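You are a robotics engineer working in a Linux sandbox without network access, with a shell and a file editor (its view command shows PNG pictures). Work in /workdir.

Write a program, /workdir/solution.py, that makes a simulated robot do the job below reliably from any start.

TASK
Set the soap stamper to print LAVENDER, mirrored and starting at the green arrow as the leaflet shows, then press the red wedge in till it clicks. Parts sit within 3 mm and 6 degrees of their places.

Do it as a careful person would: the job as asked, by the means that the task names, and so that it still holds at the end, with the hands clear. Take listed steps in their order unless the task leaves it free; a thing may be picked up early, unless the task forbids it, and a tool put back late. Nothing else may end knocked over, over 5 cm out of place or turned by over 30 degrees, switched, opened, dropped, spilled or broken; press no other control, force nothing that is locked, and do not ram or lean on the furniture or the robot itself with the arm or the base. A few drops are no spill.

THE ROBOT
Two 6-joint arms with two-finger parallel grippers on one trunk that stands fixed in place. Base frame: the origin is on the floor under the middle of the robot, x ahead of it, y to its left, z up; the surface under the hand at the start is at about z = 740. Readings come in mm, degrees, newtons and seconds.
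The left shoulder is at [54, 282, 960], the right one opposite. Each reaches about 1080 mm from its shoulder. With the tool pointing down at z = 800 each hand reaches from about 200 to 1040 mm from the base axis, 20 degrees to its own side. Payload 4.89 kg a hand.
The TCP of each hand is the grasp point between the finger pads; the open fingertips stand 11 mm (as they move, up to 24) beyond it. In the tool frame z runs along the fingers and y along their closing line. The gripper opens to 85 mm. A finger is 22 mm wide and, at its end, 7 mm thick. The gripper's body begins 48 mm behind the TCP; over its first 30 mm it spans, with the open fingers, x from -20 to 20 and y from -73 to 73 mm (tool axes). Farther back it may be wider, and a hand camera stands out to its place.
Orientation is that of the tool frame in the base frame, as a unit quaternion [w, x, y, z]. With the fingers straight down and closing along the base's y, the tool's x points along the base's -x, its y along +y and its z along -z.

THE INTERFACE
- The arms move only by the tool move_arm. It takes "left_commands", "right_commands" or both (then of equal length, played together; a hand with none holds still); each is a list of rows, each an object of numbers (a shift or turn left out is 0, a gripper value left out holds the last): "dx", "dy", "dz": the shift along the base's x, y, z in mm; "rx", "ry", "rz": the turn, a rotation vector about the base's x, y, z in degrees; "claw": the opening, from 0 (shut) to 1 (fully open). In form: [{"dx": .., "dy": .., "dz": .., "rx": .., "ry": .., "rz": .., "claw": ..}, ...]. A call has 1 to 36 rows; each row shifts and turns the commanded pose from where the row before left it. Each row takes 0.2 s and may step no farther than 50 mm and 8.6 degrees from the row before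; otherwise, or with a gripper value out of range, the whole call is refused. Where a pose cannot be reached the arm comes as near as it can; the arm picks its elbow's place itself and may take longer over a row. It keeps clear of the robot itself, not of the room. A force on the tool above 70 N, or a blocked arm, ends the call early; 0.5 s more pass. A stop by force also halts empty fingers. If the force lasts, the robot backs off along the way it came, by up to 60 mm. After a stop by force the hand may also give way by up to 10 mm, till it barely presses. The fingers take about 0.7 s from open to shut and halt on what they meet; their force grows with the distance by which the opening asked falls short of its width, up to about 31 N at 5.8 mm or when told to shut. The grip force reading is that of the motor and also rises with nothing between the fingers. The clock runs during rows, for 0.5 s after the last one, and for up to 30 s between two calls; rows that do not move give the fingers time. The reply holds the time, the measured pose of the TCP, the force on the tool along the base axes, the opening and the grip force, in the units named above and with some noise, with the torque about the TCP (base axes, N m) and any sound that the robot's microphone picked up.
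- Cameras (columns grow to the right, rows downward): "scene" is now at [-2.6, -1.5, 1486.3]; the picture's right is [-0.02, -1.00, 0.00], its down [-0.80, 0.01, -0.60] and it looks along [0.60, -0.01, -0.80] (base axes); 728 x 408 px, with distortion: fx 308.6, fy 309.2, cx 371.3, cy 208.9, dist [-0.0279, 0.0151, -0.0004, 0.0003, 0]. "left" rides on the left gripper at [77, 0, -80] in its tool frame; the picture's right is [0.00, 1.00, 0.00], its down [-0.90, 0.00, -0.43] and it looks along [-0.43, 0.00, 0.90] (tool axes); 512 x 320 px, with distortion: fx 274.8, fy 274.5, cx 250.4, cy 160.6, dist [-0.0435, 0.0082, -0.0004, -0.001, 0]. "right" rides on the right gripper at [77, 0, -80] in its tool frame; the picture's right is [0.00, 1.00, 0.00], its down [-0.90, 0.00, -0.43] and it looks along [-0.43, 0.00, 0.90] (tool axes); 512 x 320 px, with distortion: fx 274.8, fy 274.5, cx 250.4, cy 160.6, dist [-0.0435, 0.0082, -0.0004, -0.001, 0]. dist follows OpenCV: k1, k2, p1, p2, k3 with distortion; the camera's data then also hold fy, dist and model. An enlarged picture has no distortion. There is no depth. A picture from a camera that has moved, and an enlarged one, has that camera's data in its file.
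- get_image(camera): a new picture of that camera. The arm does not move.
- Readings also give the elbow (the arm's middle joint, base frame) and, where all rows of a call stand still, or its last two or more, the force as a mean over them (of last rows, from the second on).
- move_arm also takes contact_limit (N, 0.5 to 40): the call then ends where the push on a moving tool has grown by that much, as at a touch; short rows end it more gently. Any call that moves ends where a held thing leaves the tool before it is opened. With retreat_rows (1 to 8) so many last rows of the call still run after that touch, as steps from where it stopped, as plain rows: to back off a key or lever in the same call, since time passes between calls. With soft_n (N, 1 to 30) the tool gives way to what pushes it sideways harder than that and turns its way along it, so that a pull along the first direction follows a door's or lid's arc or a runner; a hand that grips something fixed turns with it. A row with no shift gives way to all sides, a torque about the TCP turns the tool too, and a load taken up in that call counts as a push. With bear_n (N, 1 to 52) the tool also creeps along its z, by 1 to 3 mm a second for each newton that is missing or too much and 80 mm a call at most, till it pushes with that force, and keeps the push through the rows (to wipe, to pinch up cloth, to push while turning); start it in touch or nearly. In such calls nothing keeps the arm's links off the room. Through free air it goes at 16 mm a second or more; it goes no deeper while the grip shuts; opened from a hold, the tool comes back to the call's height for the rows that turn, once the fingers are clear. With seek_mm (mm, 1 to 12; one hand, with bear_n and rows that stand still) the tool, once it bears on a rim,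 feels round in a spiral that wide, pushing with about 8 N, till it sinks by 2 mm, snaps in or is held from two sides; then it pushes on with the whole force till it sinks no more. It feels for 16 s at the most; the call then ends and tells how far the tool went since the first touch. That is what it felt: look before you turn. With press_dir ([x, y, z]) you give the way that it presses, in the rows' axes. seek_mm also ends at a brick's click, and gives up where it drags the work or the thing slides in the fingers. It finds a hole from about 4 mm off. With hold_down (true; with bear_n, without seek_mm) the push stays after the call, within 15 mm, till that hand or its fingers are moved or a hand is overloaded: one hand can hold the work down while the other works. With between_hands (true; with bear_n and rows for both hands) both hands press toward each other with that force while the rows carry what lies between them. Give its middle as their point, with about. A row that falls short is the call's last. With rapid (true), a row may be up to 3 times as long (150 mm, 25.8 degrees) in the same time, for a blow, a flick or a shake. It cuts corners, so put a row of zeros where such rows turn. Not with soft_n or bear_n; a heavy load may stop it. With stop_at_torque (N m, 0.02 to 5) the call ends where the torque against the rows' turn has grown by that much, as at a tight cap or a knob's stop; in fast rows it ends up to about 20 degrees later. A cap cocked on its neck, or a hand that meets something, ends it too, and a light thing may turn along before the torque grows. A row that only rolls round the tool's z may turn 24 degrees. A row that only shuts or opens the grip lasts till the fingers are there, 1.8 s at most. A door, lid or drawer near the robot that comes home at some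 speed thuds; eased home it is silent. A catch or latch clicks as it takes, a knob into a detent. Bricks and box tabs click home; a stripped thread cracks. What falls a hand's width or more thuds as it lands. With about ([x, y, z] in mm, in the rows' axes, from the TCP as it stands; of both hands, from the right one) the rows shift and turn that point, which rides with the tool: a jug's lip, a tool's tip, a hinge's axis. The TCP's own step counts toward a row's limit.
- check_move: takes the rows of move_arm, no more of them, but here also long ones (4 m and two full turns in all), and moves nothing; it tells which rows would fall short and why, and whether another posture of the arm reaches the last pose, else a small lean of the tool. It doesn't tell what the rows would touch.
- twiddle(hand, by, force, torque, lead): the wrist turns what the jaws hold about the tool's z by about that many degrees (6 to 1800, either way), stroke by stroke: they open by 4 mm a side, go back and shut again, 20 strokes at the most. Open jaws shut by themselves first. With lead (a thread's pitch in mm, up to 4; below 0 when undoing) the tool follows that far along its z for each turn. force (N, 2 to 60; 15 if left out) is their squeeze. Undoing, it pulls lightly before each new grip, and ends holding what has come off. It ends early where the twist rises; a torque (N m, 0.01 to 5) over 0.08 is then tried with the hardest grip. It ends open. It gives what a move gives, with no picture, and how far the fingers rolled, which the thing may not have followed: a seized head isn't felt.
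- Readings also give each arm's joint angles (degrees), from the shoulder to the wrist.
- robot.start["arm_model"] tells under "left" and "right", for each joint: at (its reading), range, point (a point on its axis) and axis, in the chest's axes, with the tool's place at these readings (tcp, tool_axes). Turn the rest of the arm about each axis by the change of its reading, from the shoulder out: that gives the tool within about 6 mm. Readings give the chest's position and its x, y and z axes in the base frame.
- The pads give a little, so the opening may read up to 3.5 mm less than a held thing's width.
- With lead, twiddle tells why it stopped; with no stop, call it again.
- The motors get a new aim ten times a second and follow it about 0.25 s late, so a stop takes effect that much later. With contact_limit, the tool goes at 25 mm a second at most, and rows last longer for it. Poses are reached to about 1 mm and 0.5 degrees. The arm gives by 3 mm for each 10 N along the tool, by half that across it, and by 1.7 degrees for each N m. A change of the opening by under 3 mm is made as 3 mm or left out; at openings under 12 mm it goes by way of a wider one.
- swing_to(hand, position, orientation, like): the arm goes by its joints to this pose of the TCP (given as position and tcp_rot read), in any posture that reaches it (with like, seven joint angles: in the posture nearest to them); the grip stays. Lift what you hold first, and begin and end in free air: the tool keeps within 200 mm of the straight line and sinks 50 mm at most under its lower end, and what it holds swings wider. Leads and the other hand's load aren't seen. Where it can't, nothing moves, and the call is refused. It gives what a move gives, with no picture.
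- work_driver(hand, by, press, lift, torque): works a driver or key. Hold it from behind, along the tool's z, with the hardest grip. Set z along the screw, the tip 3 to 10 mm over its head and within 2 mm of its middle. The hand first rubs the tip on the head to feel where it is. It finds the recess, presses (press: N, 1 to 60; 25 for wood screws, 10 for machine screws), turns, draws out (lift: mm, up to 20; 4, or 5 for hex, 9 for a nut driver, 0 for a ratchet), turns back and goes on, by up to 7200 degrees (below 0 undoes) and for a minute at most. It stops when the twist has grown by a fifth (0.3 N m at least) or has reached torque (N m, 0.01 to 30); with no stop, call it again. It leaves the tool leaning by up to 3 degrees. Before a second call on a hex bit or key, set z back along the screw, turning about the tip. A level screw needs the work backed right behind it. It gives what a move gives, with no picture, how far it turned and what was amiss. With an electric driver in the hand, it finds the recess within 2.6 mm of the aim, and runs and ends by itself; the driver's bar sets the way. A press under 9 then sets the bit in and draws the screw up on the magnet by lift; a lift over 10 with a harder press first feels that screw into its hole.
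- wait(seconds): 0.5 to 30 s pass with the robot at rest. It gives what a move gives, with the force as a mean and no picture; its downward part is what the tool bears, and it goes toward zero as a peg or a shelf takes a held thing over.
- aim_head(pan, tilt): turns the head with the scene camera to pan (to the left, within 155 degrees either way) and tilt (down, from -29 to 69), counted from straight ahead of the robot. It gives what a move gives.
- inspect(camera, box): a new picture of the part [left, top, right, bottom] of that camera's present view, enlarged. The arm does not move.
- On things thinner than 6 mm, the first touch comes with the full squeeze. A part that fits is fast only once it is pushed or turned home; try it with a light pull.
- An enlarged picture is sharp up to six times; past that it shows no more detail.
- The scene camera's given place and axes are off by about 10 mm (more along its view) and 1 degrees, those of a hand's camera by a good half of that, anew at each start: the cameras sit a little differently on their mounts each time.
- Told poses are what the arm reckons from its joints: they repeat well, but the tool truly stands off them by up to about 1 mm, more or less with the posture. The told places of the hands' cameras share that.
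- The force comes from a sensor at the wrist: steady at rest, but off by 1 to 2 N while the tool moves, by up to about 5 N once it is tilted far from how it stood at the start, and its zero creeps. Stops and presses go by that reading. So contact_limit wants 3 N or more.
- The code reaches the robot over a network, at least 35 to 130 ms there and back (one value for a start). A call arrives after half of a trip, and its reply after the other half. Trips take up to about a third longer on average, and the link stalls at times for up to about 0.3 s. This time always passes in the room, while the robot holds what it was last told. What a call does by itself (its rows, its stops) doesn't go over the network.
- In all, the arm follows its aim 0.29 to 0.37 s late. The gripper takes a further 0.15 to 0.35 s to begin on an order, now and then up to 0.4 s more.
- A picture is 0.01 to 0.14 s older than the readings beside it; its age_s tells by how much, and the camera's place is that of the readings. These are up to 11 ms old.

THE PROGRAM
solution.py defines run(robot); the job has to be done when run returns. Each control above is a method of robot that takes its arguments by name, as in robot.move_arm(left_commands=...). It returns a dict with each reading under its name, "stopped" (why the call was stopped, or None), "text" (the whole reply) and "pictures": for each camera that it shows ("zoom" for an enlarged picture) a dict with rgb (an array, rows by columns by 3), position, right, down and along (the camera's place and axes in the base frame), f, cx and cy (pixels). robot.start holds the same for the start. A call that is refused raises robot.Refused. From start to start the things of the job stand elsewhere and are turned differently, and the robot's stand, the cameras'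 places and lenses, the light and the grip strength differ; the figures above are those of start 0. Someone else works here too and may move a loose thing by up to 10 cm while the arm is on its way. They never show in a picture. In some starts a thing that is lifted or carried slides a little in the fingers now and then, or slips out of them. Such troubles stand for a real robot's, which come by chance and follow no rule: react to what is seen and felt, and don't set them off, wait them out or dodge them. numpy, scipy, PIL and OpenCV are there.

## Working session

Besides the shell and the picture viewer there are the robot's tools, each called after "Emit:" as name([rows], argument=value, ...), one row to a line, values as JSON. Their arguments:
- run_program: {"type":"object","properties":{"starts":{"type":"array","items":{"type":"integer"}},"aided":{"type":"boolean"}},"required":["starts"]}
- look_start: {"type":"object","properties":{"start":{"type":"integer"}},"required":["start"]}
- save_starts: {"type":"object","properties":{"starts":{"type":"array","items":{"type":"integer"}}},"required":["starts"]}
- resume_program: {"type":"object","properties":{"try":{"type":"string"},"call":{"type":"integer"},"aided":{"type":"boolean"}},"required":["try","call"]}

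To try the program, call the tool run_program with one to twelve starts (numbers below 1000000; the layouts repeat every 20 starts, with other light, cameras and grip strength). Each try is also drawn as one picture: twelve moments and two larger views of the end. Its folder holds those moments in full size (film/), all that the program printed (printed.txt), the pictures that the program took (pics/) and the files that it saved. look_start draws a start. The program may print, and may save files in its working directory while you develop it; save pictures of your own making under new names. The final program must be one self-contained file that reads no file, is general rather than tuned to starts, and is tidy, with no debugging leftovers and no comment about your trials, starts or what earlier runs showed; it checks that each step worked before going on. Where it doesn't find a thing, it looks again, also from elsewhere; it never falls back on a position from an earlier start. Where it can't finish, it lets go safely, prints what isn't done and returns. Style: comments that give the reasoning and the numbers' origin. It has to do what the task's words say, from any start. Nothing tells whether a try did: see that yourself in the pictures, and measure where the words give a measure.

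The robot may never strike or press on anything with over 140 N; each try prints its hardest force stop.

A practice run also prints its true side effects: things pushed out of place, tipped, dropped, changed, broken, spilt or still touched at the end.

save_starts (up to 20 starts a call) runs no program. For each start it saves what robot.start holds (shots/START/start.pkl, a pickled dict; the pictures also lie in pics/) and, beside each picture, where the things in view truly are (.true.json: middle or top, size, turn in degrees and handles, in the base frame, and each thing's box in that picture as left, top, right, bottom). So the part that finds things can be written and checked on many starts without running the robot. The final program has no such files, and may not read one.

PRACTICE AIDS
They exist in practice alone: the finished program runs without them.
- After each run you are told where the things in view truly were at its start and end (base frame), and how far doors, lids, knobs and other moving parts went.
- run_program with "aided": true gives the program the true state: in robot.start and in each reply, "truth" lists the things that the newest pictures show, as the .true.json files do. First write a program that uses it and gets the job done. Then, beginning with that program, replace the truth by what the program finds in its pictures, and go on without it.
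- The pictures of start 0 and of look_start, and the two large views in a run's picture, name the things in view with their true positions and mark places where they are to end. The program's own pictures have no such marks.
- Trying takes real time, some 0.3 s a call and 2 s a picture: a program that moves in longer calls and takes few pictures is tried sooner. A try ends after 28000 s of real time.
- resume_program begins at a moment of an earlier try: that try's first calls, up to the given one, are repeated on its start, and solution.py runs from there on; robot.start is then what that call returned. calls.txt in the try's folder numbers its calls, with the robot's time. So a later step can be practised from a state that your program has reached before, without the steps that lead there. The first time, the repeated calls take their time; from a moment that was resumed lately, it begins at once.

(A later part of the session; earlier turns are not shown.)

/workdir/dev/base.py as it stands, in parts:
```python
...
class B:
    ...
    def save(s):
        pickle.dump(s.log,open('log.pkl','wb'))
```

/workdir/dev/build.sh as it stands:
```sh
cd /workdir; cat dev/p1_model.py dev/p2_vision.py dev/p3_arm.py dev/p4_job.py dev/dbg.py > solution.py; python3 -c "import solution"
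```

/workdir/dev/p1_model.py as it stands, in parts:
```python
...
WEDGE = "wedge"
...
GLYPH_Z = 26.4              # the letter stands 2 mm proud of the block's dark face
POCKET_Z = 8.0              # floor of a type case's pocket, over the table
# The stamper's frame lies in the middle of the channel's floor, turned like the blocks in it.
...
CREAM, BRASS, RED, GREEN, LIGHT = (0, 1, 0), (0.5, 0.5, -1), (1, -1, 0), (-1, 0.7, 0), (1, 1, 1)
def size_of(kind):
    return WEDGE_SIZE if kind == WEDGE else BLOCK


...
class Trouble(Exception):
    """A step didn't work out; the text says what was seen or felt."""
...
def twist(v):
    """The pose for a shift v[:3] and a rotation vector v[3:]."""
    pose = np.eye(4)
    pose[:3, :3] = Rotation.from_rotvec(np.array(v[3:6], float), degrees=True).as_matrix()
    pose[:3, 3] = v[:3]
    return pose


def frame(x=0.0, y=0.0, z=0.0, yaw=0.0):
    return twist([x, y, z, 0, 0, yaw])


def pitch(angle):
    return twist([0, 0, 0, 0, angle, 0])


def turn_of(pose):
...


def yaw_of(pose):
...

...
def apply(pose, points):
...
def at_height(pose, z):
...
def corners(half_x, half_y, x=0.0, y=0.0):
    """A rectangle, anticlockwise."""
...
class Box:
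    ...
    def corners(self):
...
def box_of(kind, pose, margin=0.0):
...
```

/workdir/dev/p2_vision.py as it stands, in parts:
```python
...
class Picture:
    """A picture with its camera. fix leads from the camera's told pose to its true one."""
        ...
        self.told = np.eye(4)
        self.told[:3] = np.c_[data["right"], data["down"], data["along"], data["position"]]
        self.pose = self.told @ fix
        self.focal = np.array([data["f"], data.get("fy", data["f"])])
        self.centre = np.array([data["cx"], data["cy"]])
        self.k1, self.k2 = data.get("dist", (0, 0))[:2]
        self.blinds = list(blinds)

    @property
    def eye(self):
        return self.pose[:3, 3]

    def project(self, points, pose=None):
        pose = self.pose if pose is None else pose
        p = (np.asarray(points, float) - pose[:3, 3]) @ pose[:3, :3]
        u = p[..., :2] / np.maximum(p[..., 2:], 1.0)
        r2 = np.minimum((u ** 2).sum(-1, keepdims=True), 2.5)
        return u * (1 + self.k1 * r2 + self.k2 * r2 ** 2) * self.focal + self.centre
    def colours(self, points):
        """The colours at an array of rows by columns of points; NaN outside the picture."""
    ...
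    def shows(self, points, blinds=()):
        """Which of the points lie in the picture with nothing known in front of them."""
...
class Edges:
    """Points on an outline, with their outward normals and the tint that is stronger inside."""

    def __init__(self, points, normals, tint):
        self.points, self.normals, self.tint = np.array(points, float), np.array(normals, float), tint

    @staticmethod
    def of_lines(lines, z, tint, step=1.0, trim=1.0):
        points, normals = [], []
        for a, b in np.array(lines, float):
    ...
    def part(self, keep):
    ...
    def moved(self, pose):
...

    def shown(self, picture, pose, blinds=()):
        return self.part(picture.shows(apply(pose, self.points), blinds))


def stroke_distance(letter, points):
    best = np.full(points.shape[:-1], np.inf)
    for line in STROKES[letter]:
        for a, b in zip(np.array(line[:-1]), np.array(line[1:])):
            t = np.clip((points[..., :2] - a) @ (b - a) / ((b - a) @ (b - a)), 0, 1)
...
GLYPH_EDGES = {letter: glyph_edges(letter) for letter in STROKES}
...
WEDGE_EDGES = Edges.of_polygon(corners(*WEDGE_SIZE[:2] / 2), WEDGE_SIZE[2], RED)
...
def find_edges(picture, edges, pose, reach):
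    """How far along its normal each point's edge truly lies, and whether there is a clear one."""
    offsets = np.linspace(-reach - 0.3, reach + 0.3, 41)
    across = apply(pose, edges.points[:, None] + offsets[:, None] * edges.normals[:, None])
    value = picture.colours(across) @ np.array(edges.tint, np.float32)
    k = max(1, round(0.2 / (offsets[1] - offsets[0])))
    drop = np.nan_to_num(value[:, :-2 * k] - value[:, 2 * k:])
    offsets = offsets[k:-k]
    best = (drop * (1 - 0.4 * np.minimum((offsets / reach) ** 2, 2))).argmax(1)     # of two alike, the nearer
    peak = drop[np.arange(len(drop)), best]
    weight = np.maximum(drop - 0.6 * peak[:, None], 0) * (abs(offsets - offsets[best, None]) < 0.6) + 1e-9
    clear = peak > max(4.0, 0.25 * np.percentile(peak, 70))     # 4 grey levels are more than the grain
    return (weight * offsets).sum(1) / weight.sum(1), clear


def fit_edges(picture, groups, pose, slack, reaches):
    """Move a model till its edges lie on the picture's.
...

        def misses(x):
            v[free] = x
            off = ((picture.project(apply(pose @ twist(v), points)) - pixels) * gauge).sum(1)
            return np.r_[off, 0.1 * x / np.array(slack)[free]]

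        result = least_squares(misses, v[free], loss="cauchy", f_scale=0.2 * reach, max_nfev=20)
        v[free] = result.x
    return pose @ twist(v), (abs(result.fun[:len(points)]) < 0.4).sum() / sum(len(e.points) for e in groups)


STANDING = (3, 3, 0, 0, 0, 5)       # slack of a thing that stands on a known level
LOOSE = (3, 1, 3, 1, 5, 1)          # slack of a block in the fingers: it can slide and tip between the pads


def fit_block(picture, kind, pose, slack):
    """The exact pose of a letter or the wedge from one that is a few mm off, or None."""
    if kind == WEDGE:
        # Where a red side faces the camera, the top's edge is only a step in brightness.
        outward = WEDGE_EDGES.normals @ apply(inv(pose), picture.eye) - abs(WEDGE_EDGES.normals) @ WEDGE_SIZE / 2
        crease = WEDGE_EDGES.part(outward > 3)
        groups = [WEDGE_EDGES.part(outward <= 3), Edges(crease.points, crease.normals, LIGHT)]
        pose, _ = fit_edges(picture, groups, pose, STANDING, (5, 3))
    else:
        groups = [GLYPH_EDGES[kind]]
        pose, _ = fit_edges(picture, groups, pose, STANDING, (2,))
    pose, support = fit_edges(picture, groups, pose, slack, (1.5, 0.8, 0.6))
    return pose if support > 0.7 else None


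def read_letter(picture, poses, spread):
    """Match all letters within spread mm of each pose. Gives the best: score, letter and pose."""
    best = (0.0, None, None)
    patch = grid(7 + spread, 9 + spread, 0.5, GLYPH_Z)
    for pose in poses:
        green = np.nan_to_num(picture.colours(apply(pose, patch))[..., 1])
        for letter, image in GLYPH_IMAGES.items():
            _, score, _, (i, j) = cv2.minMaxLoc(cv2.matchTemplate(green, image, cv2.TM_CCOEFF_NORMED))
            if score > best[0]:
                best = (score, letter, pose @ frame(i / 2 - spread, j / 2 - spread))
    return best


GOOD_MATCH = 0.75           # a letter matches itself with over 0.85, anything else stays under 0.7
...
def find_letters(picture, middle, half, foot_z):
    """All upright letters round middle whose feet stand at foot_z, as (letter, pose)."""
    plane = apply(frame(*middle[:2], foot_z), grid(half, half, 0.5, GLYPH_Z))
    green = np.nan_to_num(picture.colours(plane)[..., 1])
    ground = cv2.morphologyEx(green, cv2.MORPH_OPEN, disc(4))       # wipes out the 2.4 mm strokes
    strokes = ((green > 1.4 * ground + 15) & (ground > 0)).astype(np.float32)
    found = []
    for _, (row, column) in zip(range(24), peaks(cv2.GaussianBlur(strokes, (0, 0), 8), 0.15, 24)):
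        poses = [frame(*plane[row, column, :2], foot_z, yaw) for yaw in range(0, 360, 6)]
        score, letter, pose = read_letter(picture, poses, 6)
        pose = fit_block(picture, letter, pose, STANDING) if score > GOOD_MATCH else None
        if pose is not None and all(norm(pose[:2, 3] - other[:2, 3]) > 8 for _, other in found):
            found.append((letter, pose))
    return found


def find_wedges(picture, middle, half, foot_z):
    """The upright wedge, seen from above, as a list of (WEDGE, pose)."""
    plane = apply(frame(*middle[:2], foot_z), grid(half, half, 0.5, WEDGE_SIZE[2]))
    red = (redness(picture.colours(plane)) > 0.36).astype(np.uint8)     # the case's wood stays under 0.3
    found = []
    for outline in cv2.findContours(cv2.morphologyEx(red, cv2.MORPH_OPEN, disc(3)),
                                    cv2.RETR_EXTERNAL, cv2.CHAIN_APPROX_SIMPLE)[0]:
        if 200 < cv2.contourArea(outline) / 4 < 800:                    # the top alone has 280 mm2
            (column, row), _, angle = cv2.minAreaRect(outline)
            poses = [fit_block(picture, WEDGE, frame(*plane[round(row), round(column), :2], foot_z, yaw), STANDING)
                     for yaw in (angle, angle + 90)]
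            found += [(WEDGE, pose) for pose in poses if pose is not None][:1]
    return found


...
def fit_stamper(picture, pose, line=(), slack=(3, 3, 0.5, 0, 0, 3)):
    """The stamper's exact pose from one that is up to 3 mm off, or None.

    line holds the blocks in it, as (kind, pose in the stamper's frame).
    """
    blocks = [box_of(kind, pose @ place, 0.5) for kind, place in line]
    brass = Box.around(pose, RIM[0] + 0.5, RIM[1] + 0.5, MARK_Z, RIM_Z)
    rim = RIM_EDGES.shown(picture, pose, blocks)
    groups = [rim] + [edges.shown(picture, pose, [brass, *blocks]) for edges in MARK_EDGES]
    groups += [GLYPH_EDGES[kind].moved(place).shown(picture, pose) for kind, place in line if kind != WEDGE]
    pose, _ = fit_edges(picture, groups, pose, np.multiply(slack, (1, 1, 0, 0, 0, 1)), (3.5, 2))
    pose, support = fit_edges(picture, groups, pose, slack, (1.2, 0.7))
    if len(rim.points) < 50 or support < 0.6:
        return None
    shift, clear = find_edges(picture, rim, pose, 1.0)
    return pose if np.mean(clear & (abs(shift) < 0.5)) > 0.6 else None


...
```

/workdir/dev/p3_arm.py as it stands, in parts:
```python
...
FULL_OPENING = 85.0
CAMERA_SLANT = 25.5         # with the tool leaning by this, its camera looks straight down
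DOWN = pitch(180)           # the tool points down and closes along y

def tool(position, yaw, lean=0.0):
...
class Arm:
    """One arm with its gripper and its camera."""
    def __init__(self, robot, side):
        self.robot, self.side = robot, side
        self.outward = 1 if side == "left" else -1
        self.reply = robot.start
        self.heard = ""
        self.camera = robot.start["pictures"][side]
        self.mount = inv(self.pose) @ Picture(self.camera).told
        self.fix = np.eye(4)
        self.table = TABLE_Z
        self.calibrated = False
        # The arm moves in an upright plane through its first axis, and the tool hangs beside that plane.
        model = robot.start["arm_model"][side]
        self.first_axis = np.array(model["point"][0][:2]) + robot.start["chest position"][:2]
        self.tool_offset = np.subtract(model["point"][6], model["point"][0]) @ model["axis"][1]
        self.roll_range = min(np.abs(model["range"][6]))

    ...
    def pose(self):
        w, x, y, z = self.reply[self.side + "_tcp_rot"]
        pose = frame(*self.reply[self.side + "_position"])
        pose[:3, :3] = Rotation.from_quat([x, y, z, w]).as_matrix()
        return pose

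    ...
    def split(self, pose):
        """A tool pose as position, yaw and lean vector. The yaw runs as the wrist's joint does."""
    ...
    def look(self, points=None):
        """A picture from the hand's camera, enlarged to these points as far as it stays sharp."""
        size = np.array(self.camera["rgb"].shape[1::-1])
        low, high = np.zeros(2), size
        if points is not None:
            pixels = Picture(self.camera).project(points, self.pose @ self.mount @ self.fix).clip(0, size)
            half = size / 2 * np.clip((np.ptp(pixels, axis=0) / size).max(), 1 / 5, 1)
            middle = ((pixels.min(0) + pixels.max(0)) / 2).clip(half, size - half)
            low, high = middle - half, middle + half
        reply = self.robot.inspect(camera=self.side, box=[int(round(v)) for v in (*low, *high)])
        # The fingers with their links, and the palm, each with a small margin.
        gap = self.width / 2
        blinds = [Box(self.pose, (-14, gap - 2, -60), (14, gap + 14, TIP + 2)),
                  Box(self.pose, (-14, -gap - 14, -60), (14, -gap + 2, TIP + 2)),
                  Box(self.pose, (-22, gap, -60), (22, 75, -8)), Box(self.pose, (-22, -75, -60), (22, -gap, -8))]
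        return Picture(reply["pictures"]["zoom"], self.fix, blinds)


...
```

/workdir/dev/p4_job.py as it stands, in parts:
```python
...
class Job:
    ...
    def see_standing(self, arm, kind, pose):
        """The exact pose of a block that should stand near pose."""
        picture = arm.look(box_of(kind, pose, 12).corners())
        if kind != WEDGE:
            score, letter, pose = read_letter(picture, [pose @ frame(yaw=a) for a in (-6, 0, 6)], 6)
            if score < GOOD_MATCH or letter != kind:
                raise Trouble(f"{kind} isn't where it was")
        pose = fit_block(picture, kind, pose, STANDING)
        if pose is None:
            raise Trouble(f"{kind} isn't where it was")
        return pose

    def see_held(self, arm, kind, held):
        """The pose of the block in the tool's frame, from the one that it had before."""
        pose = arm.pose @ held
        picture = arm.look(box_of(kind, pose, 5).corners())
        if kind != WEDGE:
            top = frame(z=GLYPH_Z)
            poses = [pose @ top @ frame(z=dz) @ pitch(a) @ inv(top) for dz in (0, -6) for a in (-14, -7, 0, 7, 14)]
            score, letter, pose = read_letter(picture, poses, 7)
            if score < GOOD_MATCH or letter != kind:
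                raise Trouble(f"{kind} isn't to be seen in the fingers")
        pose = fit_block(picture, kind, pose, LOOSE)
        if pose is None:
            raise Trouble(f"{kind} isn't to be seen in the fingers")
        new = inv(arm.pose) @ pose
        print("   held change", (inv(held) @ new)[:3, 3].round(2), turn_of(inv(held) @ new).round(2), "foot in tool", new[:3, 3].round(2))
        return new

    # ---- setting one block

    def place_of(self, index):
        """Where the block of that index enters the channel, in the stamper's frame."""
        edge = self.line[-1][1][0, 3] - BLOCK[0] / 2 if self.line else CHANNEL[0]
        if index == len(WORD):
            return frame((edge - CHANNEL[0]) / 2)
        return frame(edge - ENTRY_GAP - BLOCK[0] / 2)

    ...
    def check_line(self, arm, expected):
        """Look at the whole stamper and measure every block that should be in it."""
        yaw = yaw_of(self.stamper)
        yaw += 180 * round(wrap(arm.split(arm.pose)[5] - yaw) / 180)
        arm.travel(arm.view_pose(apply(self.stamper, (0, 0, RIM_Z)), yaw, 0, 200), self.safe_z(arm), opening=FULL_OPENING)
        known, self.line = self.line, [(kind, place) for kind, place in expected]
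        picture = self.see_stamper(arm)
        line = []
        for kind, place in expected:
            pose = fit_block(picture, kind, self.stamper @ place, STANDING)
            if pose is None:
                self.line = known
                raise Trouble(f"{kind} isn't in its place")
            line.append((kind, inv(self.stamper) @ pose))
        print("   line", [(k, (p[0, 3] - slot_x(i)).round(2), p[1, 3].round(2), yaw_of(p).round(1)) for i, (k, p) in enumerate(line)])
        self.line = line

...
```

```bash
cd /workdir && ls runs runs/008_start0 runs/008_start0/pics && cat runs/008_start0/printed.txt | cut -c1-220 | head -120
```

```text
runs:
002_start0
003_start0
004_start0
005_start0
006_start0
007_start0
008_start0

runs/008_start0:
calls.txt
film
film.png
pics
printed.txt
solution.py

runs/008_start0/pics:
000_left.json
000_left.png
000_right.json
000_right.png
000_scene.json
000_scene.png
003_zoom.json
003_zoom.png
007_zoom.json
007_zoom.png
011_zoom.json
011_zoom.png
015_zoom.json
015_zoom.png
019_zoom.json
019_zoom.png
023_zoom.json
023_zoom.png
028_zoom.json
028_zoom.png
032_zoom.json
032_zoom.png
036_zoom.json
036_zoom.png
040_zoom.json
040_zoom.png
044_zoom.json
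044_zoom.png
048_zoom.json
048_zoom.png
052_zoom.json
052_zoom.png
055_zoom.json
055_zoom.png
059_zoom.json
059_zoom.png
067_zoom.json
067_zoom.png
073_zoom.json
073_zoom.png
074_zoom.json
074_zoom.png
077_zoom.json
077_zoom.png
078_zoom.json
078_zoom.png
      [2.5] l 7 [-65.8, 92.1, -49.4, 0.0]  -> [525.7, 353.8, 959.5] F[0.8, 0.1, -0.7] w85.2 g0.1  
      [4.5] r 6 [-31.6, 25.3, -91.0, 10.6]  -> [626.8, -179.0, 928.5] F[0.7, -0.6, 0.8] w85.2 g0.0  
      [8.6] r 12 [-60.5, -18.0, -83.1, 68.1]  -> [567.5, -196.4, 845.2] F[0.4, 0.4, 0.1] w85.2 g0.1  
      [9.8] r 2 [-1.2, -0.6, -6.8, 0.3]  -> [566.5, -197.6, 838.8] F[-0.2, -0.2, 0.8] w85.2 g0.1  
      [11.9] r 2 [0.0, 0.0, 6.6, 0.0]  -> [566.4, -197.4, 844.9] F[0.2, 0.1, -0.8] w85.2 g0.1  
      [15.0] r 12 [-11.1, -2.2, 67.7, 69.8]  -> [555.1, -199.5, 913.5] F[0.5, 0.9, -0.4] w85.2 g0.1  
      [22.9] r 31 [22.8, -33.0, -68.1, -210.1]  -> [577.8, -230.9, 846.4] F[-0.7, -0.5, -0.1] w85.2 g0.2  
      [24.1] r 2 [0.1, -1.6, -14.9, -0.3]  -> [578.1, -233.0, 831.3] F[-0.8, -0.9, 0.1] w85.2 g0.0  
      [26.2] r 2 [0.0, 0.0, 14.1, -0.0]  -> [578.0, -233.1, 845.2] F[-1.0, -0.6, -1.1] w85.2 g0.0  
      [29.3] r 12 [-3.5, 40.7, 47.3, -70.0]  -> [574.5, -191.7, 892.4] F[0.0, -0.8, -0.7] w85.2 g0.1  
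      [35.4] r 21 [24.1, -9.3, -47.0, 140.2]  -> [599.0, -201.4, 845.4] F[0.1, -0.2, 0.0] w85.2 g0.1  
      [36.6] r 2 [-0.4, 0.4, -6.8, 0.1]  -> [597.9, -201.0, 838.2] F[-0.4, -0.6, 1.1] w85.2 g0.0  
right camera: 25 sightings fit to 0.20 px [ 4.89  4.72 -3.84] [-0.79 -0.    0.86] 773.94740650306
right case holds: R N P Y V wedge
      [40.1] r 2 [0.0, 0.0, 26.7, 0.0]  -> [598.3, -200.9, 864.7] F[0.0, -0.4, -0.2] w85.2 g0.1  
      [42.5] r 8 [-56.3, -133.1, 95.3, -8.8]  -> [542.3, -333.9, 960.2] F[0.0, 0.2, -0.2] w85.2 g0.1  
      [45.0] l 9 [84.4, -156.8, -30.8, -8.9]  -> [610.0, 196.4, 929.3] F[0.0, 1.7, 0.2] w85.2 g0.1  
      [49.8] l 12 [-49.2, 2.5, -83.9, 68.5]  -> [561.3, 198.9, 845.3] F[0.7, 0.2, 0.1] w85.2 g0.1  
      [51.0] l 2 [-0.5, -0.0, -6.8, -0.0]  -> [560.4, 199.1, 838.1] F[0.5, 0.1, 0.2] w85.2 g0.1  
      [53.9] l 2 [0.0, 0.0, 7.3, -0.0]  -> [560.2, 199.0, 845.3] F[0.5, 0.5, -0.6] w85.2 g0.0  
      [57.0] l 12 [-9.8, 2.3, 67.5, 70.1]  -> [550.9, 201.0, 912.9] F[-0.1, 0.1, -0.7] w85.2 g0.0  
      [65.8] l 31 [7.7, -37.6, -67.5, -210.2]  -> [559.0, 163.7, 846.8] F[0.7, -0.7, -0.3] w85.2 g0.0  
      [66.9] l 2 [-0.4, -0.3, -15.0, 0.2]  -> [559.2, 163.7, 831.7] F[1.1, -0.4, -0.6] w85.2 g0.1  
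      [71.0] l 2 [0.0, 0.0, 13.7, -0.0]  -> [559.3, 163.6, 845.3] F[0.5, -0.6, -1.7] w85.2 g0.0  
      [74.2] l 12 [10.6, 39.4, 47.3, -69.9]  -> [569.5, 202.2, 892.4] F[-0.3, -0.1, -0.2] w85.2 g0.0  
      [80.9] l 21 [19.2, -17.3, -47.0, 139.8]  -> [589.2, 185.6, 844.9] F[0.0, 1.1, 0.8] w85.2 g0.0  
      [82.1] l 2 [-0.5, -0.7, -5.9, -0.1]  -> [588.4, 184.5, 839.1] F[0.2, 1.0, 1.0] w85.2 g0.0  
left camera: 30 sightings fit to 0.10 px [0.45 0.51 3.06] [-0.22  0.35  0.64] 775.1178980814789
left case holds: A E E F D L
      [87.0] l 2 [0.0, 0.0, 7.0, 0.0]  -> [588.3, 184.6, 846.5] F[0.3, 0.5, 0.4] w85.2 g0.1  
      [90.0] l 11 [-15.6, -210.3, 157.6, -18.9]  -> [572.5, -26.0, 1004.3] F[0.1, 1.2, -0.7] w85.2 g0.1  
      [92.1] l 6 [-17.7, -14.3, -110.2, -2.0]  -> [554.9, -40.5, 893.2] F[0.6, 0.3, 0.4] w85.2 g0.0  
stamper at [524.3 -18.4 777.2] turned by 87.3
L flipped True
      [97.0] l 20 [-17.8, 198.5, -47.1, 130.6]  -> [537.7, 157.5, 846.3] F[0.3, -0.7, -0.1] w34.1 g0.1  
      [98.6] l 4 [-0.6, 0.5, -42.2, 0.3]  -> [536.8, 157.6, 804.4] F[0.4, 0.6, -0.3] w34.1 g0.0  
      [99.8] l 2 [0.7, -0.4, -0.3, -0.2]  -> [536.7, 157.4, 804.2] F[0.2, 0.7, 0.2] w34.1 g0.1  
      [100.8] l 1 [0.8, 0.1, 0.0, 0.0]  -> [538.0, 157.5, 804.1] F[-0.1, 0.4, 0.2] w34.1 g0.1  
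      [101.7] l 1 [-0.5, -0.1, 0.0, 0.0]  -> [537.9, 157.5, 804.1] F[0.1, 0.5, 0.0] w34.1 g0.1  
      [102.6] l 1 [-0.4, -0.1, 0.0, 0.0]  -> [536.9, 157.5, 804.2] F[0.6, 0.4, 0.0] w34.1 g0.0  
      [103.6] l 1 [0.6, 0.1, 0.0, 0.0]  -> [538.1, 157.5, 804.5] F[0.4, 0.6, 0.0] w34.1 g0.1  
      [105.9] l 7 [0.0, 0.0, -18.8, 0.0] {'contact_limit': 6} -> [537.9, 157.5, 785.5] F[0.9, 0.4, 0.3] w34.1 g0.1  
   at grip [-0.17 -0.38  0.22]
      [107.3] l 1 [0, 0, 0, 0]  -> [537.9, 157.5, 785.6] F[0.8, 0.4, 0.8] w19.9 g31.1  
      [108.7] l 3 [0.0, 0.0, 9.0, 0.0]  -> [538.0, 157.4, 793.9] F[-0.1, 0.9, -1.3] w19.9 g30.8  
      [110.2] l 4 [0.0, 0.0, 52.2, -0.0]  -> [537.6, 157.7, 846.4] F[0.3, -0.3, -1.1] w19.9 g31.3  
      [116.5] l 28 [-11.3, -124.8, 0.0, -191.9]  -> [527.9, 32.7, 846.8] F[0.0, 0.3, -0.7] w19.9 g31.1  
   held change [1.07 4.95 2.93] [ 9.94  8.32 -1.61] foot in tool [ 7.63 -4.6  33.97]
   stamper moved [0.74 0.74 0.  ] -0.11
      [118.3] l 4 [-3.1, -4.9, -4.4, 1.4]  -> [524.6, 27.9, 842.6] F[0.7, -1.3, -0.8] w19.9 g30.8  
      [120.4] l 7 [0.0, 0.0, -19.4, 0.0] {'contact_limit': 5} -> [524.7, 27.9, 822.7] F[-0.3, -1.3, -0.8] w19.9 g31.1  
   held change [ 2.01 16.99 26.61] [ 28.76  22.54 -11.49] foot in tool [ 14.11 -16.69   5.46]
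   stamper moved [-0.48  0.26 -0.72] -0.06
      [123.0] l 8 [16.0, -3.1, -24.8, 11.9]  -> [534.5, 20.4, 810.6] F[-18.5, -7.1, 29.9] w19.9 g31.3  
Not done: the left arm fell short of [541.  25. 798.]
```

View /workdir/runs/008_start0/pics/073_zoom.png

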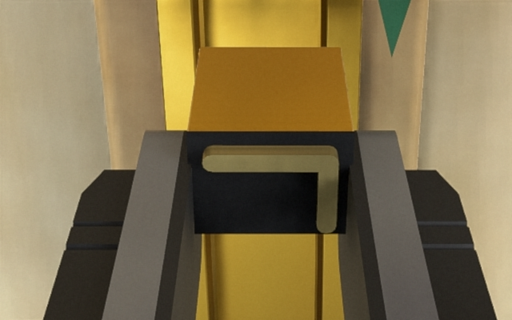

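View /workdir/runs/008_start0/pics/067_zoom.png

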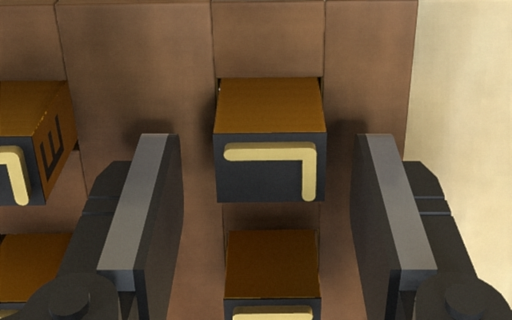

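View /workdir/runs/008_start0/pics/074_zoom.png

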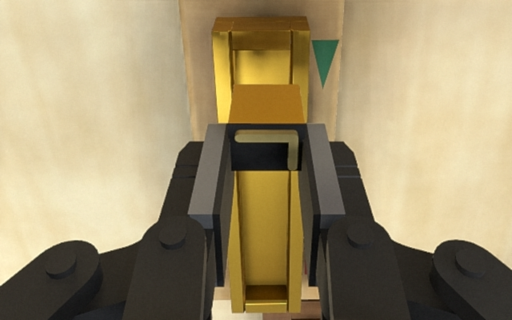

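```bash
cd /workdir && tail -30 runs/008_start0/calls.txt | cut -c1-250; cat runs/008_start0/pics/073_zoom.json
```

```text
34 74.3 s inspect
35 80.9 s move_arm
36 82.1 s move_arm
37 82.2 s inspect
38 87.0 s move_arm
39 90.0 s move_arm
40 90.0 s inspect
41 92.1 s move_arm
42 92.2 s inspect
43 97.0 s move_arm
44 98.6 s move_arm
45 98.7 s inspect
46 99.8 s move_arm
47 100.8 s move_arm
48 101.7 s move_arm
49 102.6 s move_arm
50 103.6 s move_arm
51 105.9 s move_arm
52 106.0 s inspect
53 107.3 s move_arm
54 108.7 s move_arm
55 110.2 s move_arm
56 116.5 s move_arm
57 116.6 s inspect
58 116.7 s inspect
59 118.3 s move_arm
60 120.4 s move_arm
61 120.5 s inspect
62 120.6 s inspect
63 123.0 s move_arm
{"position": [531.8, 111.3, 927.7], "right": [0.9988, -0.0493, -0.0008], "down": [-0.0442, -0.9017, 0.4301], "along": [-0.0219, -0.4296, -0.9027], "f": 907.4, "cx": 277.1, "cy": 11.9, "age_s": 0.026}
```

```bash
cd /workdir && python3 - <<'EOF'
import re
s=open('dev/p2_vision.py').read()
s=s.replace('''    """Points on an outline, with their outward normals and the tint that is stronger inside."""''','''    """Points on an outline, with their outward normals and the tint that is stronger inside (None: any)."""''')
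s=s.replace('''    def shown(self, picture, pose, blinds=()):
        return self.part(picture.shows(apply(pose, self.points), blinds))
''','''    def shown(self, picture, pose, blinds=()):
        return self.part(picture.shows(apply(pose, self.points), blinds))

    def facing(self, picture, pose):
        """How wide a wall of 1 mm under each point looks from the camera; below 0 it is hidden."""
        way = apply(inv(pose), picture.eye) - self.points
        return (way * self.normals).sum(1) / way[:, 2]
''')
s=s.replace('''    value = picture.colours(across) @ np.array(edges.tint, np.float32)
    k = max(1, round(0.2 / (offsets[1] - offsets[0])))
    drop = np.nan_to_num(value[:, :-2 * k] - value[:, 2 * k:])
''','''    colours = picture.colours(across)
    k = max(1, round(0.2 / (offsets[1] - offsets[0])))
    step = np.nan_to_num(colours[:, :-2 * k] - colours[:, 2 * k:])
    drop = norm(step, axis=-1) if edges.tint is None else step @ np.array(edges.tint, np.float32)
''')
s=s.replace('''        def misses(x):
            v[free] = x
            off = ((picture.project(apply(pose @ twist(v), points)) - pixels) * gauge).sum(1)
            return np.r_[off, 0.1 * x / np.array(slack)[free]]

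        result = least_squares(misses, v[free], loss="cauchy", f_scale=0.2 * reach, max_nfev=20)
        v[free] = result.x
    return pose @ twist(v), (abs(result.fun[:len(points)]) < 0.4).sum() / sum(len(e.points) for e in groups)
''','''        def misses(x):
            v[free] = x
            return ((picture.project(apply(pose @ twist(v), points)) - pixels) * gauge).sum(1)

        def costs(x, scale=0.2 * reach):
            # Cauchy's loss lets stray edges go; the slack counts like a point that is good to 0.2 mm.
            off = misses(x) / scale
            return np.r_[scale * np.sign(off) * np.sqrt(np.log1p(off ** 2)), 0.2 * x / np.array(slack)[free]]

        off = misses(least_squares(costs, v[free], max_nfev=20).x)
    return pose @ twist(v), (abs(off) < 0.4).sum() / sum(len(e.points) for e in groups)
''')
old=s[s.index('STANDING = '):s.index('def read_letter')]
new='''STANDING = (3, 3, 0, 0, 0, 5)       # slack of a thing that stands on a known level
LOOSE = (3, 1, 3, 0, 5, 1)          # slack of a block in the fingers: it can slide and tip between the pads


def top_edges(picture, kind, pose):
    """The edges on a block's top that can be trusted from this camera."""
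    if kind != WEDGE:
        # Where the letter's wall shows, the light decides whether its top or its foot makes the edge.
        return [GLYPH_EDGES[kind].part(GLYPH_EDGES[kind].facing(picture, pose) < 0.15)]
    # Where a red side shows, the top's edge is only a step in brightness.
    crease = WEDGE_EDGES.facing(picture, pose) > 0.03
    return [WEDGE_EDGES.part(~crease), Edges(WEDGE_EDGES.points[crease], WEDGE_EDGES.normals[crease], None)]


def fit_block(picture, kind, pose):
    """The exact pose of a standing letter or wedge from one that is a few mm off, or None."""
    reaches = (5, 3, 1.5, 0.8, 0.6) if kind == WEDGE else (2, 1.5, 0.8, 0.6)
    pose, support = fit_edges(picture, top_edges(picture, kind, pose), pose, STANDING, reaches)
    return pose if support > 0.7 else None


def held_edges(picture, kind, pose):
    """What shows of a block between the pads: its top, and the crease and the foot of its near side."""
    x, y, z = size_of(kind) * (0.5, 0.4, 1) * np.r_[[np.sign(apply(inv(pose), picture.eye)[0])] * 2, 1]
    near = [((x, -y), (x, y))]
    sides = [Edges.of_lines(near, height, None, step=0.4) for height in (z, 0)]
    if kind == WEDGE:
        return sides + [Edges.of_lines([((-x, y), (-x, -y))], z, RED, step=0.4)]
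    return sides + top_edges(picture, kind, pose)


'''
s=s.replace(old,new)
s=s.replace('fit_block(picture, letter, pose, STANDING)','fit_block(picture, letter, pose)')
s=s.replace('foot_z, yaw), STANDING)','foot_z, yaw))')
s=s.replace('''    groups += [GLYPH_EDGES[kind].moved(place).shown(picture, pose) for kind, place in line if kind != WEDGE]
''','''    groups += [edges.moved(place).shown(picture, pose) for kind, place in line if kind != WEDGE
               for edges in top_edges(picture, kind, pose @ place)]
''')
open('dev/p2_vision.py','w').write(s)
EOF
cat > dev/lib.py <<'EOF'
import json, glob
from PIL import Image
exec(open('/workdir/dev/p1_model.py').read()+open('/workdir/dev/p2_vision.py').read()+open('/workdir/dev/p3_arm.py').read())
np.set_printoptions(precision=2, suppress=True, linewidth=200)
def load(run, n, fix=np.eye(4)):
    p = glob.glob(f'/workdir/runs/{run:03d}_*/pics/{n:03d}_*.png')[0]
    d = json.load(open(p[:-4]+'.json')); d['rgb'] = np.array(Image.open(p).convert('RGB'))
    return Picture(d, fix)
MOUNT = np.eye(4)
MOUNT[:3,:3] = np.c_[(0,1,0),(-np.cos(np.radians(25.5)),0,-np.sin(np.radians(25.5))),(-np.sin(np.radians(25.5)),0,np.cos(np.radians(25.5)))]
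MOUNT[:3,3] = (77,0,-80)
def draw(pic, groups, pose, name, k=2):
    im = cv2.resize(pic.rgb.clip(0,255).astype(np.uint8), None, fx=k, fy=k, interpolation=cv2.INTER_CUBIC)
    for g in groups:
        for u in pic.project(apply(pose, g.points)):
            cv2.circle(im, tuple(int(round(v)) for v in (u+0.5)*k-0.5), 1, (0,255,255), -1)
    if name: Image.fromarray(im).save(name)
    return im
EOF
cat > dev/t4.py <<'EOF'
exec(open('/workdir/dev/lib.py').read())
fix = twist([0.45,0.51,3.06,-0.22,0.35,0.64])
pic = load(8,67,fix); toolp = pic.told @ inv(MOUNT)
g = toolp @ inv(tool((-6.5,0,37),180))
pose = fit_block(pic,'L',at_height(frame(*g[:3,3],yaw_of(g)),748.7))
held = inv(toolp) @ pose
print('standing', held[:3,3], turn_of(held@inv(inv(tool((0,0,0),180)))))
for n in (73,74,77,78):
    pic = load(8,n,fix); toolp = pic.told @ inv(MOUNT)
    p0 = toolp @ held
    for nm,gr in (('all',held_edges(pic,'L',p0)),('nofoot',held_edges(pic,'L',p0)[::2])):
        p, sup = fit_edges(pic, gr, p0, LOOSE, (1.5,0.8,0.6))
        print(n, nm, sup, (inv(toolp)@p)[:3,3], turn_of(inv(p0)@p))
    if n==73: draw(pic, held_edges(pic,'L',p0), p, '/tmp/a.png')
EOF
python3 dev/t4.py
```

```text
standing [ 7.97  0.61 37.5 ] [-0.02 -0.09 -0.12]
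73 all 0.9640287769784173 [ 8.38 -0.28 34.04] [ 0.    4.52 -0.84]
73 nofoot 0.9696969696969697 [10.65 -0.21 34.89] [-0.   -0.96 -0.68]
74 all 0.935251798561151 [ 8.62 -0.36 33.75] [ 0.    4.49 -1.1 ]
74 nofoot 0.9292929292929293 [10.12 -0.34 33.88] [ 0.    1.43 -1.04]
77 all 0.935251798561151 [ 8.5  -0.27 34.  ] [-0.    4.31 -0.79]
77 nofoot 0.9696969696969697 [10.76 -0.2  34.84] [ 0.   -1.16 -0.68]
78 all 0.9280575539568345 [ 8.69 -0.32 33.88] [-0.    4.15 -0.74]
78 nofoot 0.9393939393939394 [10.36 -0.31 33.99] [-0.    0.78 -0.81]
```

```bash
cd /workdir && python3 - <<'EOF'
exec(open('/workdir/dev/lib.py').read())
import pickle
st=pickle.load(open('shots/0/start.pkl','rb'))
class R: start=st
a=Arm(R,'left'); print(a.mount.round(4)); print(MOUNT.round(4))
EOF
cat >> dev/lib.py <<'EOF'
import pickle
class _R: start=pickle.load(open('/workdir/shots/0/start.pkl','rb'))
MOUNT=Arm(_R,'left').mount
EOF
cat >> dev/t4.py <<'EOF'
for n in (59,67):
    pic = load(8,n,fix); toolp = pic.told @ inv(MOUNT)
    for nm,gr in (('all',held_edges(pic,'L',pose)),('nofoot',held_edges(pic,'L',pose)[::2]),('glyph',held_edges(pic,'L',pose)[2:])):
        p, sup = fit_edges(pic, gr, pose, LOOSE, (1.5,0.8,0.6))
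        print(n, nm, sup, (inv(pose)@p)[:3,3], turn_of(inv(pose)@p))
EOF
python3 dev/t4.py
```

```text
[[  0.    -0.9   -0.43  77.1 ]
 [  1.     0.    -0.     1.7 ]
 [  0.    -0.43   0.9  -80.3 ]
 [  0.     0.     0.     1.  ]]
[[  0.    -0.9   -0.43  77.  ]
 [  1.     0.     0.     0.  ]
 [  0.    -0.43   0.9  -80.  ]
 [  0.     0.     0.     1.  ]]
standing [ 7.97  2.29 37.14] [-0.01 -0.14 -0.13]
73 all 0.9640287769784173 [ 8.38  1.4  33.68] [ 0.    4.52 -0.84]
73 nofoot 0.9696969696969697 [10.64  1.47 34.53] [ 0.   -0.96 -0.69]
74 all 0.935251798561151 [ 8.59  1.32 33.44] [-0.    4.47 -1.09]
74 nofoot 0.9292929292929293 [10.08  1.33 33.5 ] [-0.    1.52 -1.05]
77 all 0.935251798561151 [ 8.5   1.41 33.64] [ 0.    4.31 -0.79]
77 nofoot 0.9696969696969697 [10.76  1.48 34.48] [-0.   -1.16 -0.68]
78 all 0.9280575539568345 [ 8.69  1.36 33.52] [-0.    4.15 -0.74]
78 nofoot 0.9393939393939394 [10.37  1.36 33.63] [-0.    0.77 -0.81]
59 all 0.9568345323741008 [-0.04  0.15  3.09] [ 0.    3.97 -0.13]
59 nofoot 0.9797979797979798 [2.66 0.13 2.74] [-0.   -1.81  0.07]
59 glyph 1.0 [ 0.19 -0.06 -0.31] [-0.   -0.61 -0.09]
67 all 0.9496402877697842 [-0.31  0.26  3.3 ] [ 0.    5.32 -0.07]
67 nofoot 0.9797979797979798 [2.69 0.22 2.69] [-0.   -1.26  0.12]
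67 glyph 1.0 [ 0.11 -0.01 -0.18] [-0.   -0.51 -0.07]
```

View /tmp/a.png

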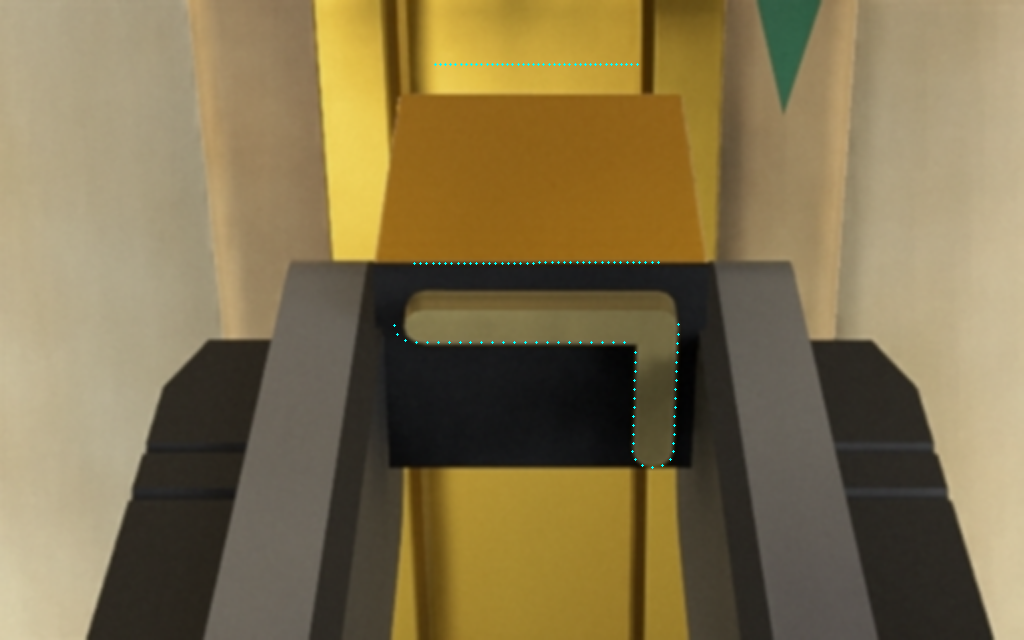

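```bash
cd /workdir && cat > dev/t5.py <<'EOF'
exec(open('/workdir/dev/lib.py').read())
fix = twist([0.45,0.51,3.06,-0.22,0.35,0.64])
pic = load(8,67,fix); toolp = pic.told @ inv(MOUNT)
g = toolp @ inv(tool((-6.5,0,37),180))
pose = fit_block(pic,'L',at_height(frame(*g[:3,3],yaw_of(g)),748.7))
held = inv(toolp) @ pose
print(held[:3,3])
for n in (59,67,73,77):
    pic = load(8,n,fix); toolp = pic.told @ inv(MOUNT)
    p0 = pose if n<70 else toolp@held
    for sl in (LOOSE,(3,1,0,0,0,1)):
        p, sup = fit_edges(pic, top_edges(pic,'L',p0), p0, sl, (1.5,0.8,0.6))
        print(n, sup, (inv(p0)@p)[:3,3], turn_of(inv(p0)@p), apply(inv(p),pic.eye))
    z = np.arange(-3,50,0.05)
    pts = np.stack([np.c_[np.full(len(z),7.5), np.full(len(z),y), z] for y in np.arange(-4,-1,0.3)])
    c = pic.colours(apply(p,pts)).mean(0)
    d = np.r_[np.zeros(4),norm(c[8:]-c[:-8],axis=1),np.zeros(4)]
    print('   ',[(round(z[i],2),int(d[i])) for i in range(1,len(z)-1) if d[i]>4 and d[i]==d[max(0,i-8):i+9].max()])
EOF
python3 dev/t5.py
```

```text
[ 7.97  2.29 37.14]
59 1.0 [ 0.19 -0.06 -0.31] [-0.   -0.61 -0.09] [ 67.83  -0.4  133.05]
59 1.0 [ 0.08 -0.04  0.  ] [ 0.    0.   -0.02] [ 66.51  -0.5  133.45]
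    [(np.float64(3.05), 11), (np.float64(24.05), 26), (np.float64(27.5), 25), (np.float64(29.25), 78), (np.float64(33.4), 111), (np.float64(46.4), 22)]
67 1.0 [ 0.11 -0.01 -0.18] [-0.   -0.51 -0.07] [ 67.98   0.06 114.64]
67 1.0 [ 0. -0.  0.] [ 0.  0. -0.] [ 67.07  -0.03 115.05]
    [(np.float64(3.2), 14), (np.float64(23.85), 34), (np.float64(26.9), 36), (np.float64(28.75), 64), (np.float64(32.15), 122), (np.float64(42.55), 10), (np.float64(43.6), 4), (np.float64(44.7), 4), (np.float64(45.55), 5), (np.float64(48.5), 15)]
73 0.9830508474576272 [ 0.09  0.59 -0.44] [-0.   -0.44 -0.87] [ 67.87   0.4  114.97]
73 0.9830508474576272 [0.19 0.62 0.  ] [ 0.    0.   -0.85] [ 66.88   0.34 115.05]
    [(np.float64(2.5), 64), (np.float64(23.95), 96), (np.float64(26.9), 74), (np.float64(27.95), 9), (np.float64(28.9), 26), (np.float64(32.2), 120), (np.float64(42.6), 162)]
77 0.9830508474576272 [ 0.14  0.58 -0.45] [-0.   -0.57 -0.85] [ 68.08   0.39 114.84]
77 0.9830508474576272 [0.18 0.61 0.  ] [-0.    0.   -0.84] [ 66.89   0.34 115.05]
    [(np.float64(-2.45), 57), (np.float64(2.4), 65), (np.float64(23.95), 104), (np.float64(26.9), 89), (np.float64(27.95), 6), (np.float64(28.75), 40), (np.float64(32.2), 144), (np.float64(42.6), 86)]
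```

```bash
cd /workdir && cat > dev/t6.py <<'EOF'
exec(open('/workdir/dev/lib.py').read())
np.set_printoptions(precision=3)
for k in range(5):
    class R: start=pickle.load(open(f'/workdir/shots/{k}/start.pkl','rb'))
    for s in ('left','right'):
        a=Arm(R,s); print(k,s,a.mount[:3,3], turn_of(inv(MOUNT)@a.mount), R.start[s+'_position'], R.start[s+'_tcp_rot'])
for n in (59,67,73,77):
    pic=load(8,n); t=pic.told@inv(MOUNT); print(n,t[:3,3], turn_of(t@DOWN))
EOF
python3 dev/t6.py; cat runs/008_start0/pics/000_left.json; cat shots/0/pics/*left.json
```

```text
0 left [ 77.1   1.7 -80.3] [ 0. -0.  0.] [591.8, 261.9, 1009.4] [0.0, 0.0, 1.0, 0.0]
0 right [ 78.    0.7 -80.3] [-0.026  0.024  0.027] [658.6, -203.5, 1019.3] [0.0, 0.0, 1.0, 0.0]
1 left [ 78.    0.  -80.6] [ 0.056  0.011 -0.007] [636.4, 404.1, 1053.1] [0.0, 0.0, 1.0, 0.0]
1 right [ 77.603  -1.345 -80.3  ] [0.11  0.013 0.012] [539.7, -148.4, 1070.8] [0.0, -0.001, 1.0, 0.0]
2 left [ 77.9  -1.2 -81. ] [ 0.056  0.109 -0.02 ] [673.0, 421.4, 1022.8] [0.0, 0.0, 1.0, 0.0]
2 right [ 76.8  -1.9 -80.4] [0.033 0.116 0.021] [529.3, -184.2, 1065.8] [0.0, 0.0, 1.0, 0.0]
3 left [ 76.4  -1.3 -80.6] [ 0.046 -0.019 -0.009] [639.9, 422.5, 1076.1] [0.0, 0.0, 1.0, 0.0]
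3 right [ 75.7  -0.2 -80.1] [-0.008 -0.023 -0.029] [669.8, -175.7, 1025.0] [0.0, 0.0, 1.0, 0.0]
4 left [ 76.197   1.552 -80.6  ] [0.044 0.016 0.038] [563.1, 197.9, 1033.2] [0.0, -0.001, 1.0, 0.0]
4 right [ 78.    1.3 -80.2] [ 0.015  0.024 -0.037] [596.3, -316.3, 1074.1] [0.0, 0.0, 1.0, 0.0]
59 [538.34  159.529 804.211] [-0.122  0.092 99.543]
67 [539.571 159.213 785.818] [-0.125  0.096 99.064]
73 [526.258  34.48  847.306] [  0.038   0.08  -92.832]
77 [522.867  29.449 822.862] [ 14.523  -1.449 -90.893]
{"position": [514.7, 263.6, 1089.7], "right": [-0.0001, 1.0, -0.0003], "down": [0.9022, 0.0002, 0.4313], "along": [0.4313, -0.0002, -0.9022], "f": 274.8, "cx": 250.4, "cy": 160.6, "fy": 274.5, "dist": [-0.0435, 0.0082, -0.0004, -0.001, 0], "model": "radial", "age_s": 0.036}{"position": [514.7, 263.6, 1089.7], "right": [-0.0001, 1.0, -0.0003], "down": [0.9022, 0.0002, 0.4313], "along": [0.4313, -0.0002, -0.9022], "f": 274.8, "cx": 250.4, "cy": 160.6, "fy": 274.5, "dist": [-0.0435, 0.0082, -0.0004, -0.001, 0], "model": "radial", "age_s": 0.036}
```

```bash
cd /workdir && cat > dev/t7.py <<'EOF'
exec(open('/workdir/dev/lib.py').read())
import re
np.set_printoptions(precision=2)
run=8
d=glob.glob(f'/workdir/runs/{run:03d}_*')[0]
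moves=[(m[0],np.array(eval(m[1]))) for m in re.findall(r'\] ([lr]) \d+ .*?-> (\[.*?\])',open(d+'/printed.txt').read())]
calls=[l.split()[-1] for l in open(d+'/calls.txt') if l.strip() and l.split()[0].isdigit()]
pics=sorted(glob.glob(d+'/pics/*zoom.json'))
i=j=0; data={'l':[],'r':[]}
for c in calls:
    if c=='move_arm': last=moves[i]; i+=1
    elif c=='inspect':
        p=json.load(open(pics[j])); j+=1
        R=np.c_[p['right'],p['down'],p['along']]@MOUNT[:3,:3].T
        data[last[0]].append((R,np.array(p['position'])-last[1]))
for s,v in data.items():
    A=np.concatenate([np.c_[R,np.eye(3)] for R,_ in v]); b=np.concatenate([x for _,x in v])
    x=np.linalg.lstsq(A,b,rcond=None)[0]; print(s,x); print((A@x-b).reshape(-1,3))
ms=[]
for k in range(20):
    class R: start=pickle.load(open(f'/workdir/shots/{k}/start.pkl','rb'))
    ms+=[Arm(R,s).mount[:3,3] for s in ('left','right')]
print(np.mean(ms,0),np.std(ms,0),np.min(ms,0),np.max(ms,0))
EOF
python3 dev/t7.py
```

```text
l [ 77.17   0.05 -80.21  -0.1    1.58   0.46]
[[ 0.24 -0.3   0.19]
 [-0.19  0.06 -0.2 ]
 [-0.    0.19 -0.17]
 [ 0.17  0.17 -0.12]
 [-0.04 -0.07 -0.07]
 [ 0.1  -0.17  0.15]
 [ 0.03 -0.03  0.21]
 [-0.2   0.04 -0.3 ]
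 [-0.01 -0.14  0.56]
 [-0.14  0.06  0.05]
 [-0.1  -0.06 -0.14]
 [-0.12 -0.06 -0.14]
 [ 0.12  0.16 -0.07]
 [ 0.14  0.15  0.03]]
r [ 77.15   0.06 -80.54  -1.33   1.01  -0.34]
[[ 0.18 -0.03 -0.21]
 [-0.08 -0.16  0.05]
 [ 0.07  0.18  0.11]
 [ 0.17  0.09  0.06]
 [-0.07 -0.06  0.22]
 [-0.27 -0.01 -0.22]]
[ 77.07  -0.07 -80.39] [0.93 1.05 0.27] [ 75.1  -1.9 -81. ] [ 78.6    1.7  -79.85]
```

```bash
cd /workdir && python3 - <<'EOF'
s=open('dev/p1_model.py').read()
s=s.replace('''POCKET_Z = 8.0 ''','''BRASS_SIDE = (2.4, 24.0)    # a block's upright side, between its tapered foot and its dark face
POCKET_Z = 8.0 ''')
open('dev/p1_model.py','w').write(s)
s=open('dev/p2_vision.py').read()
old=s[s.index('def held_edges'):s.index('def read_letter')]
new='''def held_edges(picture, kind, pose):
    """What shows of a block between the pads: its top, and both ends of its near side."""
    x, y, z = size_of(kind) * (0.5, 0.4, 1) * np.r_[[np.sign(apply(inv(pose), picture.eye)[0])] * 2, 1]
    near = [((x, -y), (x, y))]
    if kind == WEDGE:
        return [Edges.of_lines(near, z, None, step=0.4), Edges.of_lines([((-x, y), (-x, -y))], z, RED, step=0.4)]
    return [Edges.of_lines(near, height, None, step=0.4) for height in BRASS_SIDE] + top_edges(picture, kind, pose)


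'''
s=s.replace(old,new)
open('dev/p2_vision.py','w').write(s)
s=open('dev/p3_arm.py').read()
s=s.replace('''CAMERA_SLANT = 25.5         # with the tool leaning by this, its camera looks straight down
''','''CAMERA_SLANT = 25.55        # with the tool leaning by this, its camera looks straight down
MOUNT = frame(77.1, 0, -80.4) @ pitch(-CAMERA_SLANT) @ frame(yaw=90)    # the camera's told pose on the tool
''')
s=s.replace('''        self.mount = inv(self.pose) @ Picture(self.camera).told
''','''        self.offset = np.zeros(3)
        self.trust_camera(Picture(self.camera))
''')
s=s.replace('''        pose = frame(*self.reply[self.side + "_position"])
''','''        pose = frame(*(self.offset + self.reply[self.side + "_position"]))
''')
s=s.replace('''    @property
    def position(self):''','''    def trust_camera(self, picture):
        """The TCP's reading stands up to 2 mm off the camera's told pose, in which all is measured."""
        self.offset += (picture.told @ inv(MOUNT))[:3, 3] - self.position

    @property
    def position(self):''')
s=s.replace('self.mount','MOUNT')
s=s.replace('''        return Picture(reply["pictures"]["zoom"], self.fix, blinds)
''','''        picture = Picture(reply["pictures"]["zoom"], self.fix, blinds)
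        self.trust_camera(picture)
        return picture
''')
open('dev/p3_arm.py','w').write(s)
s=open('dev/p4_job.py').read()
s=s.replace('fit_block(picture, kind, pose, STANDING)','fit_block(picture, kind, pose)').replace('self.stamper @ place, STANDING)','self.stamper @ place)')
old=s[s.index('    def see_held'):s.index('    # ---- setting one block')]
new='''    def see_held(self, arm, kind, held):
        """The pose of the block in the tool's frame, from the one that it had before."""
        picture = arm.look(box_of(kind, arm.pose @ held, 5).corners())
        pose = arm.pose @ held
        pose, support = fit_edges(picture, held_edges(picture, kind, pose), pose, LOOSE, (1.5, 0.8, 0.6))
        new = inv(arm.pose) @ pose
        print("   held change", round(support, 2), (inv(held) @ new)[:3, 3].round(2), turn_of(inv(held) @ new).round(2), "foot in tool", new[:3, 3].round(2))
        if support < 0.7 or norm((inv(held) @ new)[:3, 3]) > 2.5:
            raise Trouble(f"{kind} isn't to be seen in the fingers")
        return new

'''
s=s.replace(old,new)
open('dev/p4_job.py','w').write(s)
EOF
sed -i '/^MOUNT/d;/^class _R/d' dev/lib.py; python3 dev/t4.py; sh dev/build.sh
```

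```text
standing [ 7.97  0.61 37.04] [-0.02 -0.14 -0.12]
73 all 0.9928057553956835 [ 8.09 -0.02 37.  ] [ 0.    0.26 -0.86]
73 nofoot 0.98989898989899 [ 7.82  0.03 37.59] [-0.   -0.12 -0.89]
74 all 0.9856115107913669 [ 8.28 -0.07 36.82] [-0.    0.17 -1.03]
74 nofoot 0.9696969696969697 [ 8.04 -0.03 37.32] [-0.   -0.11 -0.95]
77 all 0.9712230215827338 [ 8.18  0.   37.05] [-0.   -0.03 -0.79]
77 nofoot 0.9595959595959596 [ 7.95  0.04 37.57] [-0.   -0.36 -0.81]
78 all 0.9712230215827338 [ 8.33 -0.04 37.05] [ 0.   -0.25 -0.72]
78 nofoot 0.9595959595959596 [ 8.13 -0.01 37.48] [ 0.   -0.51 -0.65]
59 all 1.0 [-0.28 -0.05 -0.22] [-0.    0.49 -0.08]
59 nofoot 1.0 [-0.47 -0.08 -0.68] [-0.    0.27 -0.11]
59 glyph 1.0 [ 0.19 -0.06 -0.31] [ 0.   -0.63 -0.09]
67 all 1.0 [-0.56  0.01  0.06] [0.   1.25 0.  ]
67 nofoot 1.0 [-0.94 -0.05 -0.75] [ 0.    0.77 -0.01]
67 glyph 1.0 [ 0.12 -0.01 -0.18] [-0.   -0.51 -0.07]
```

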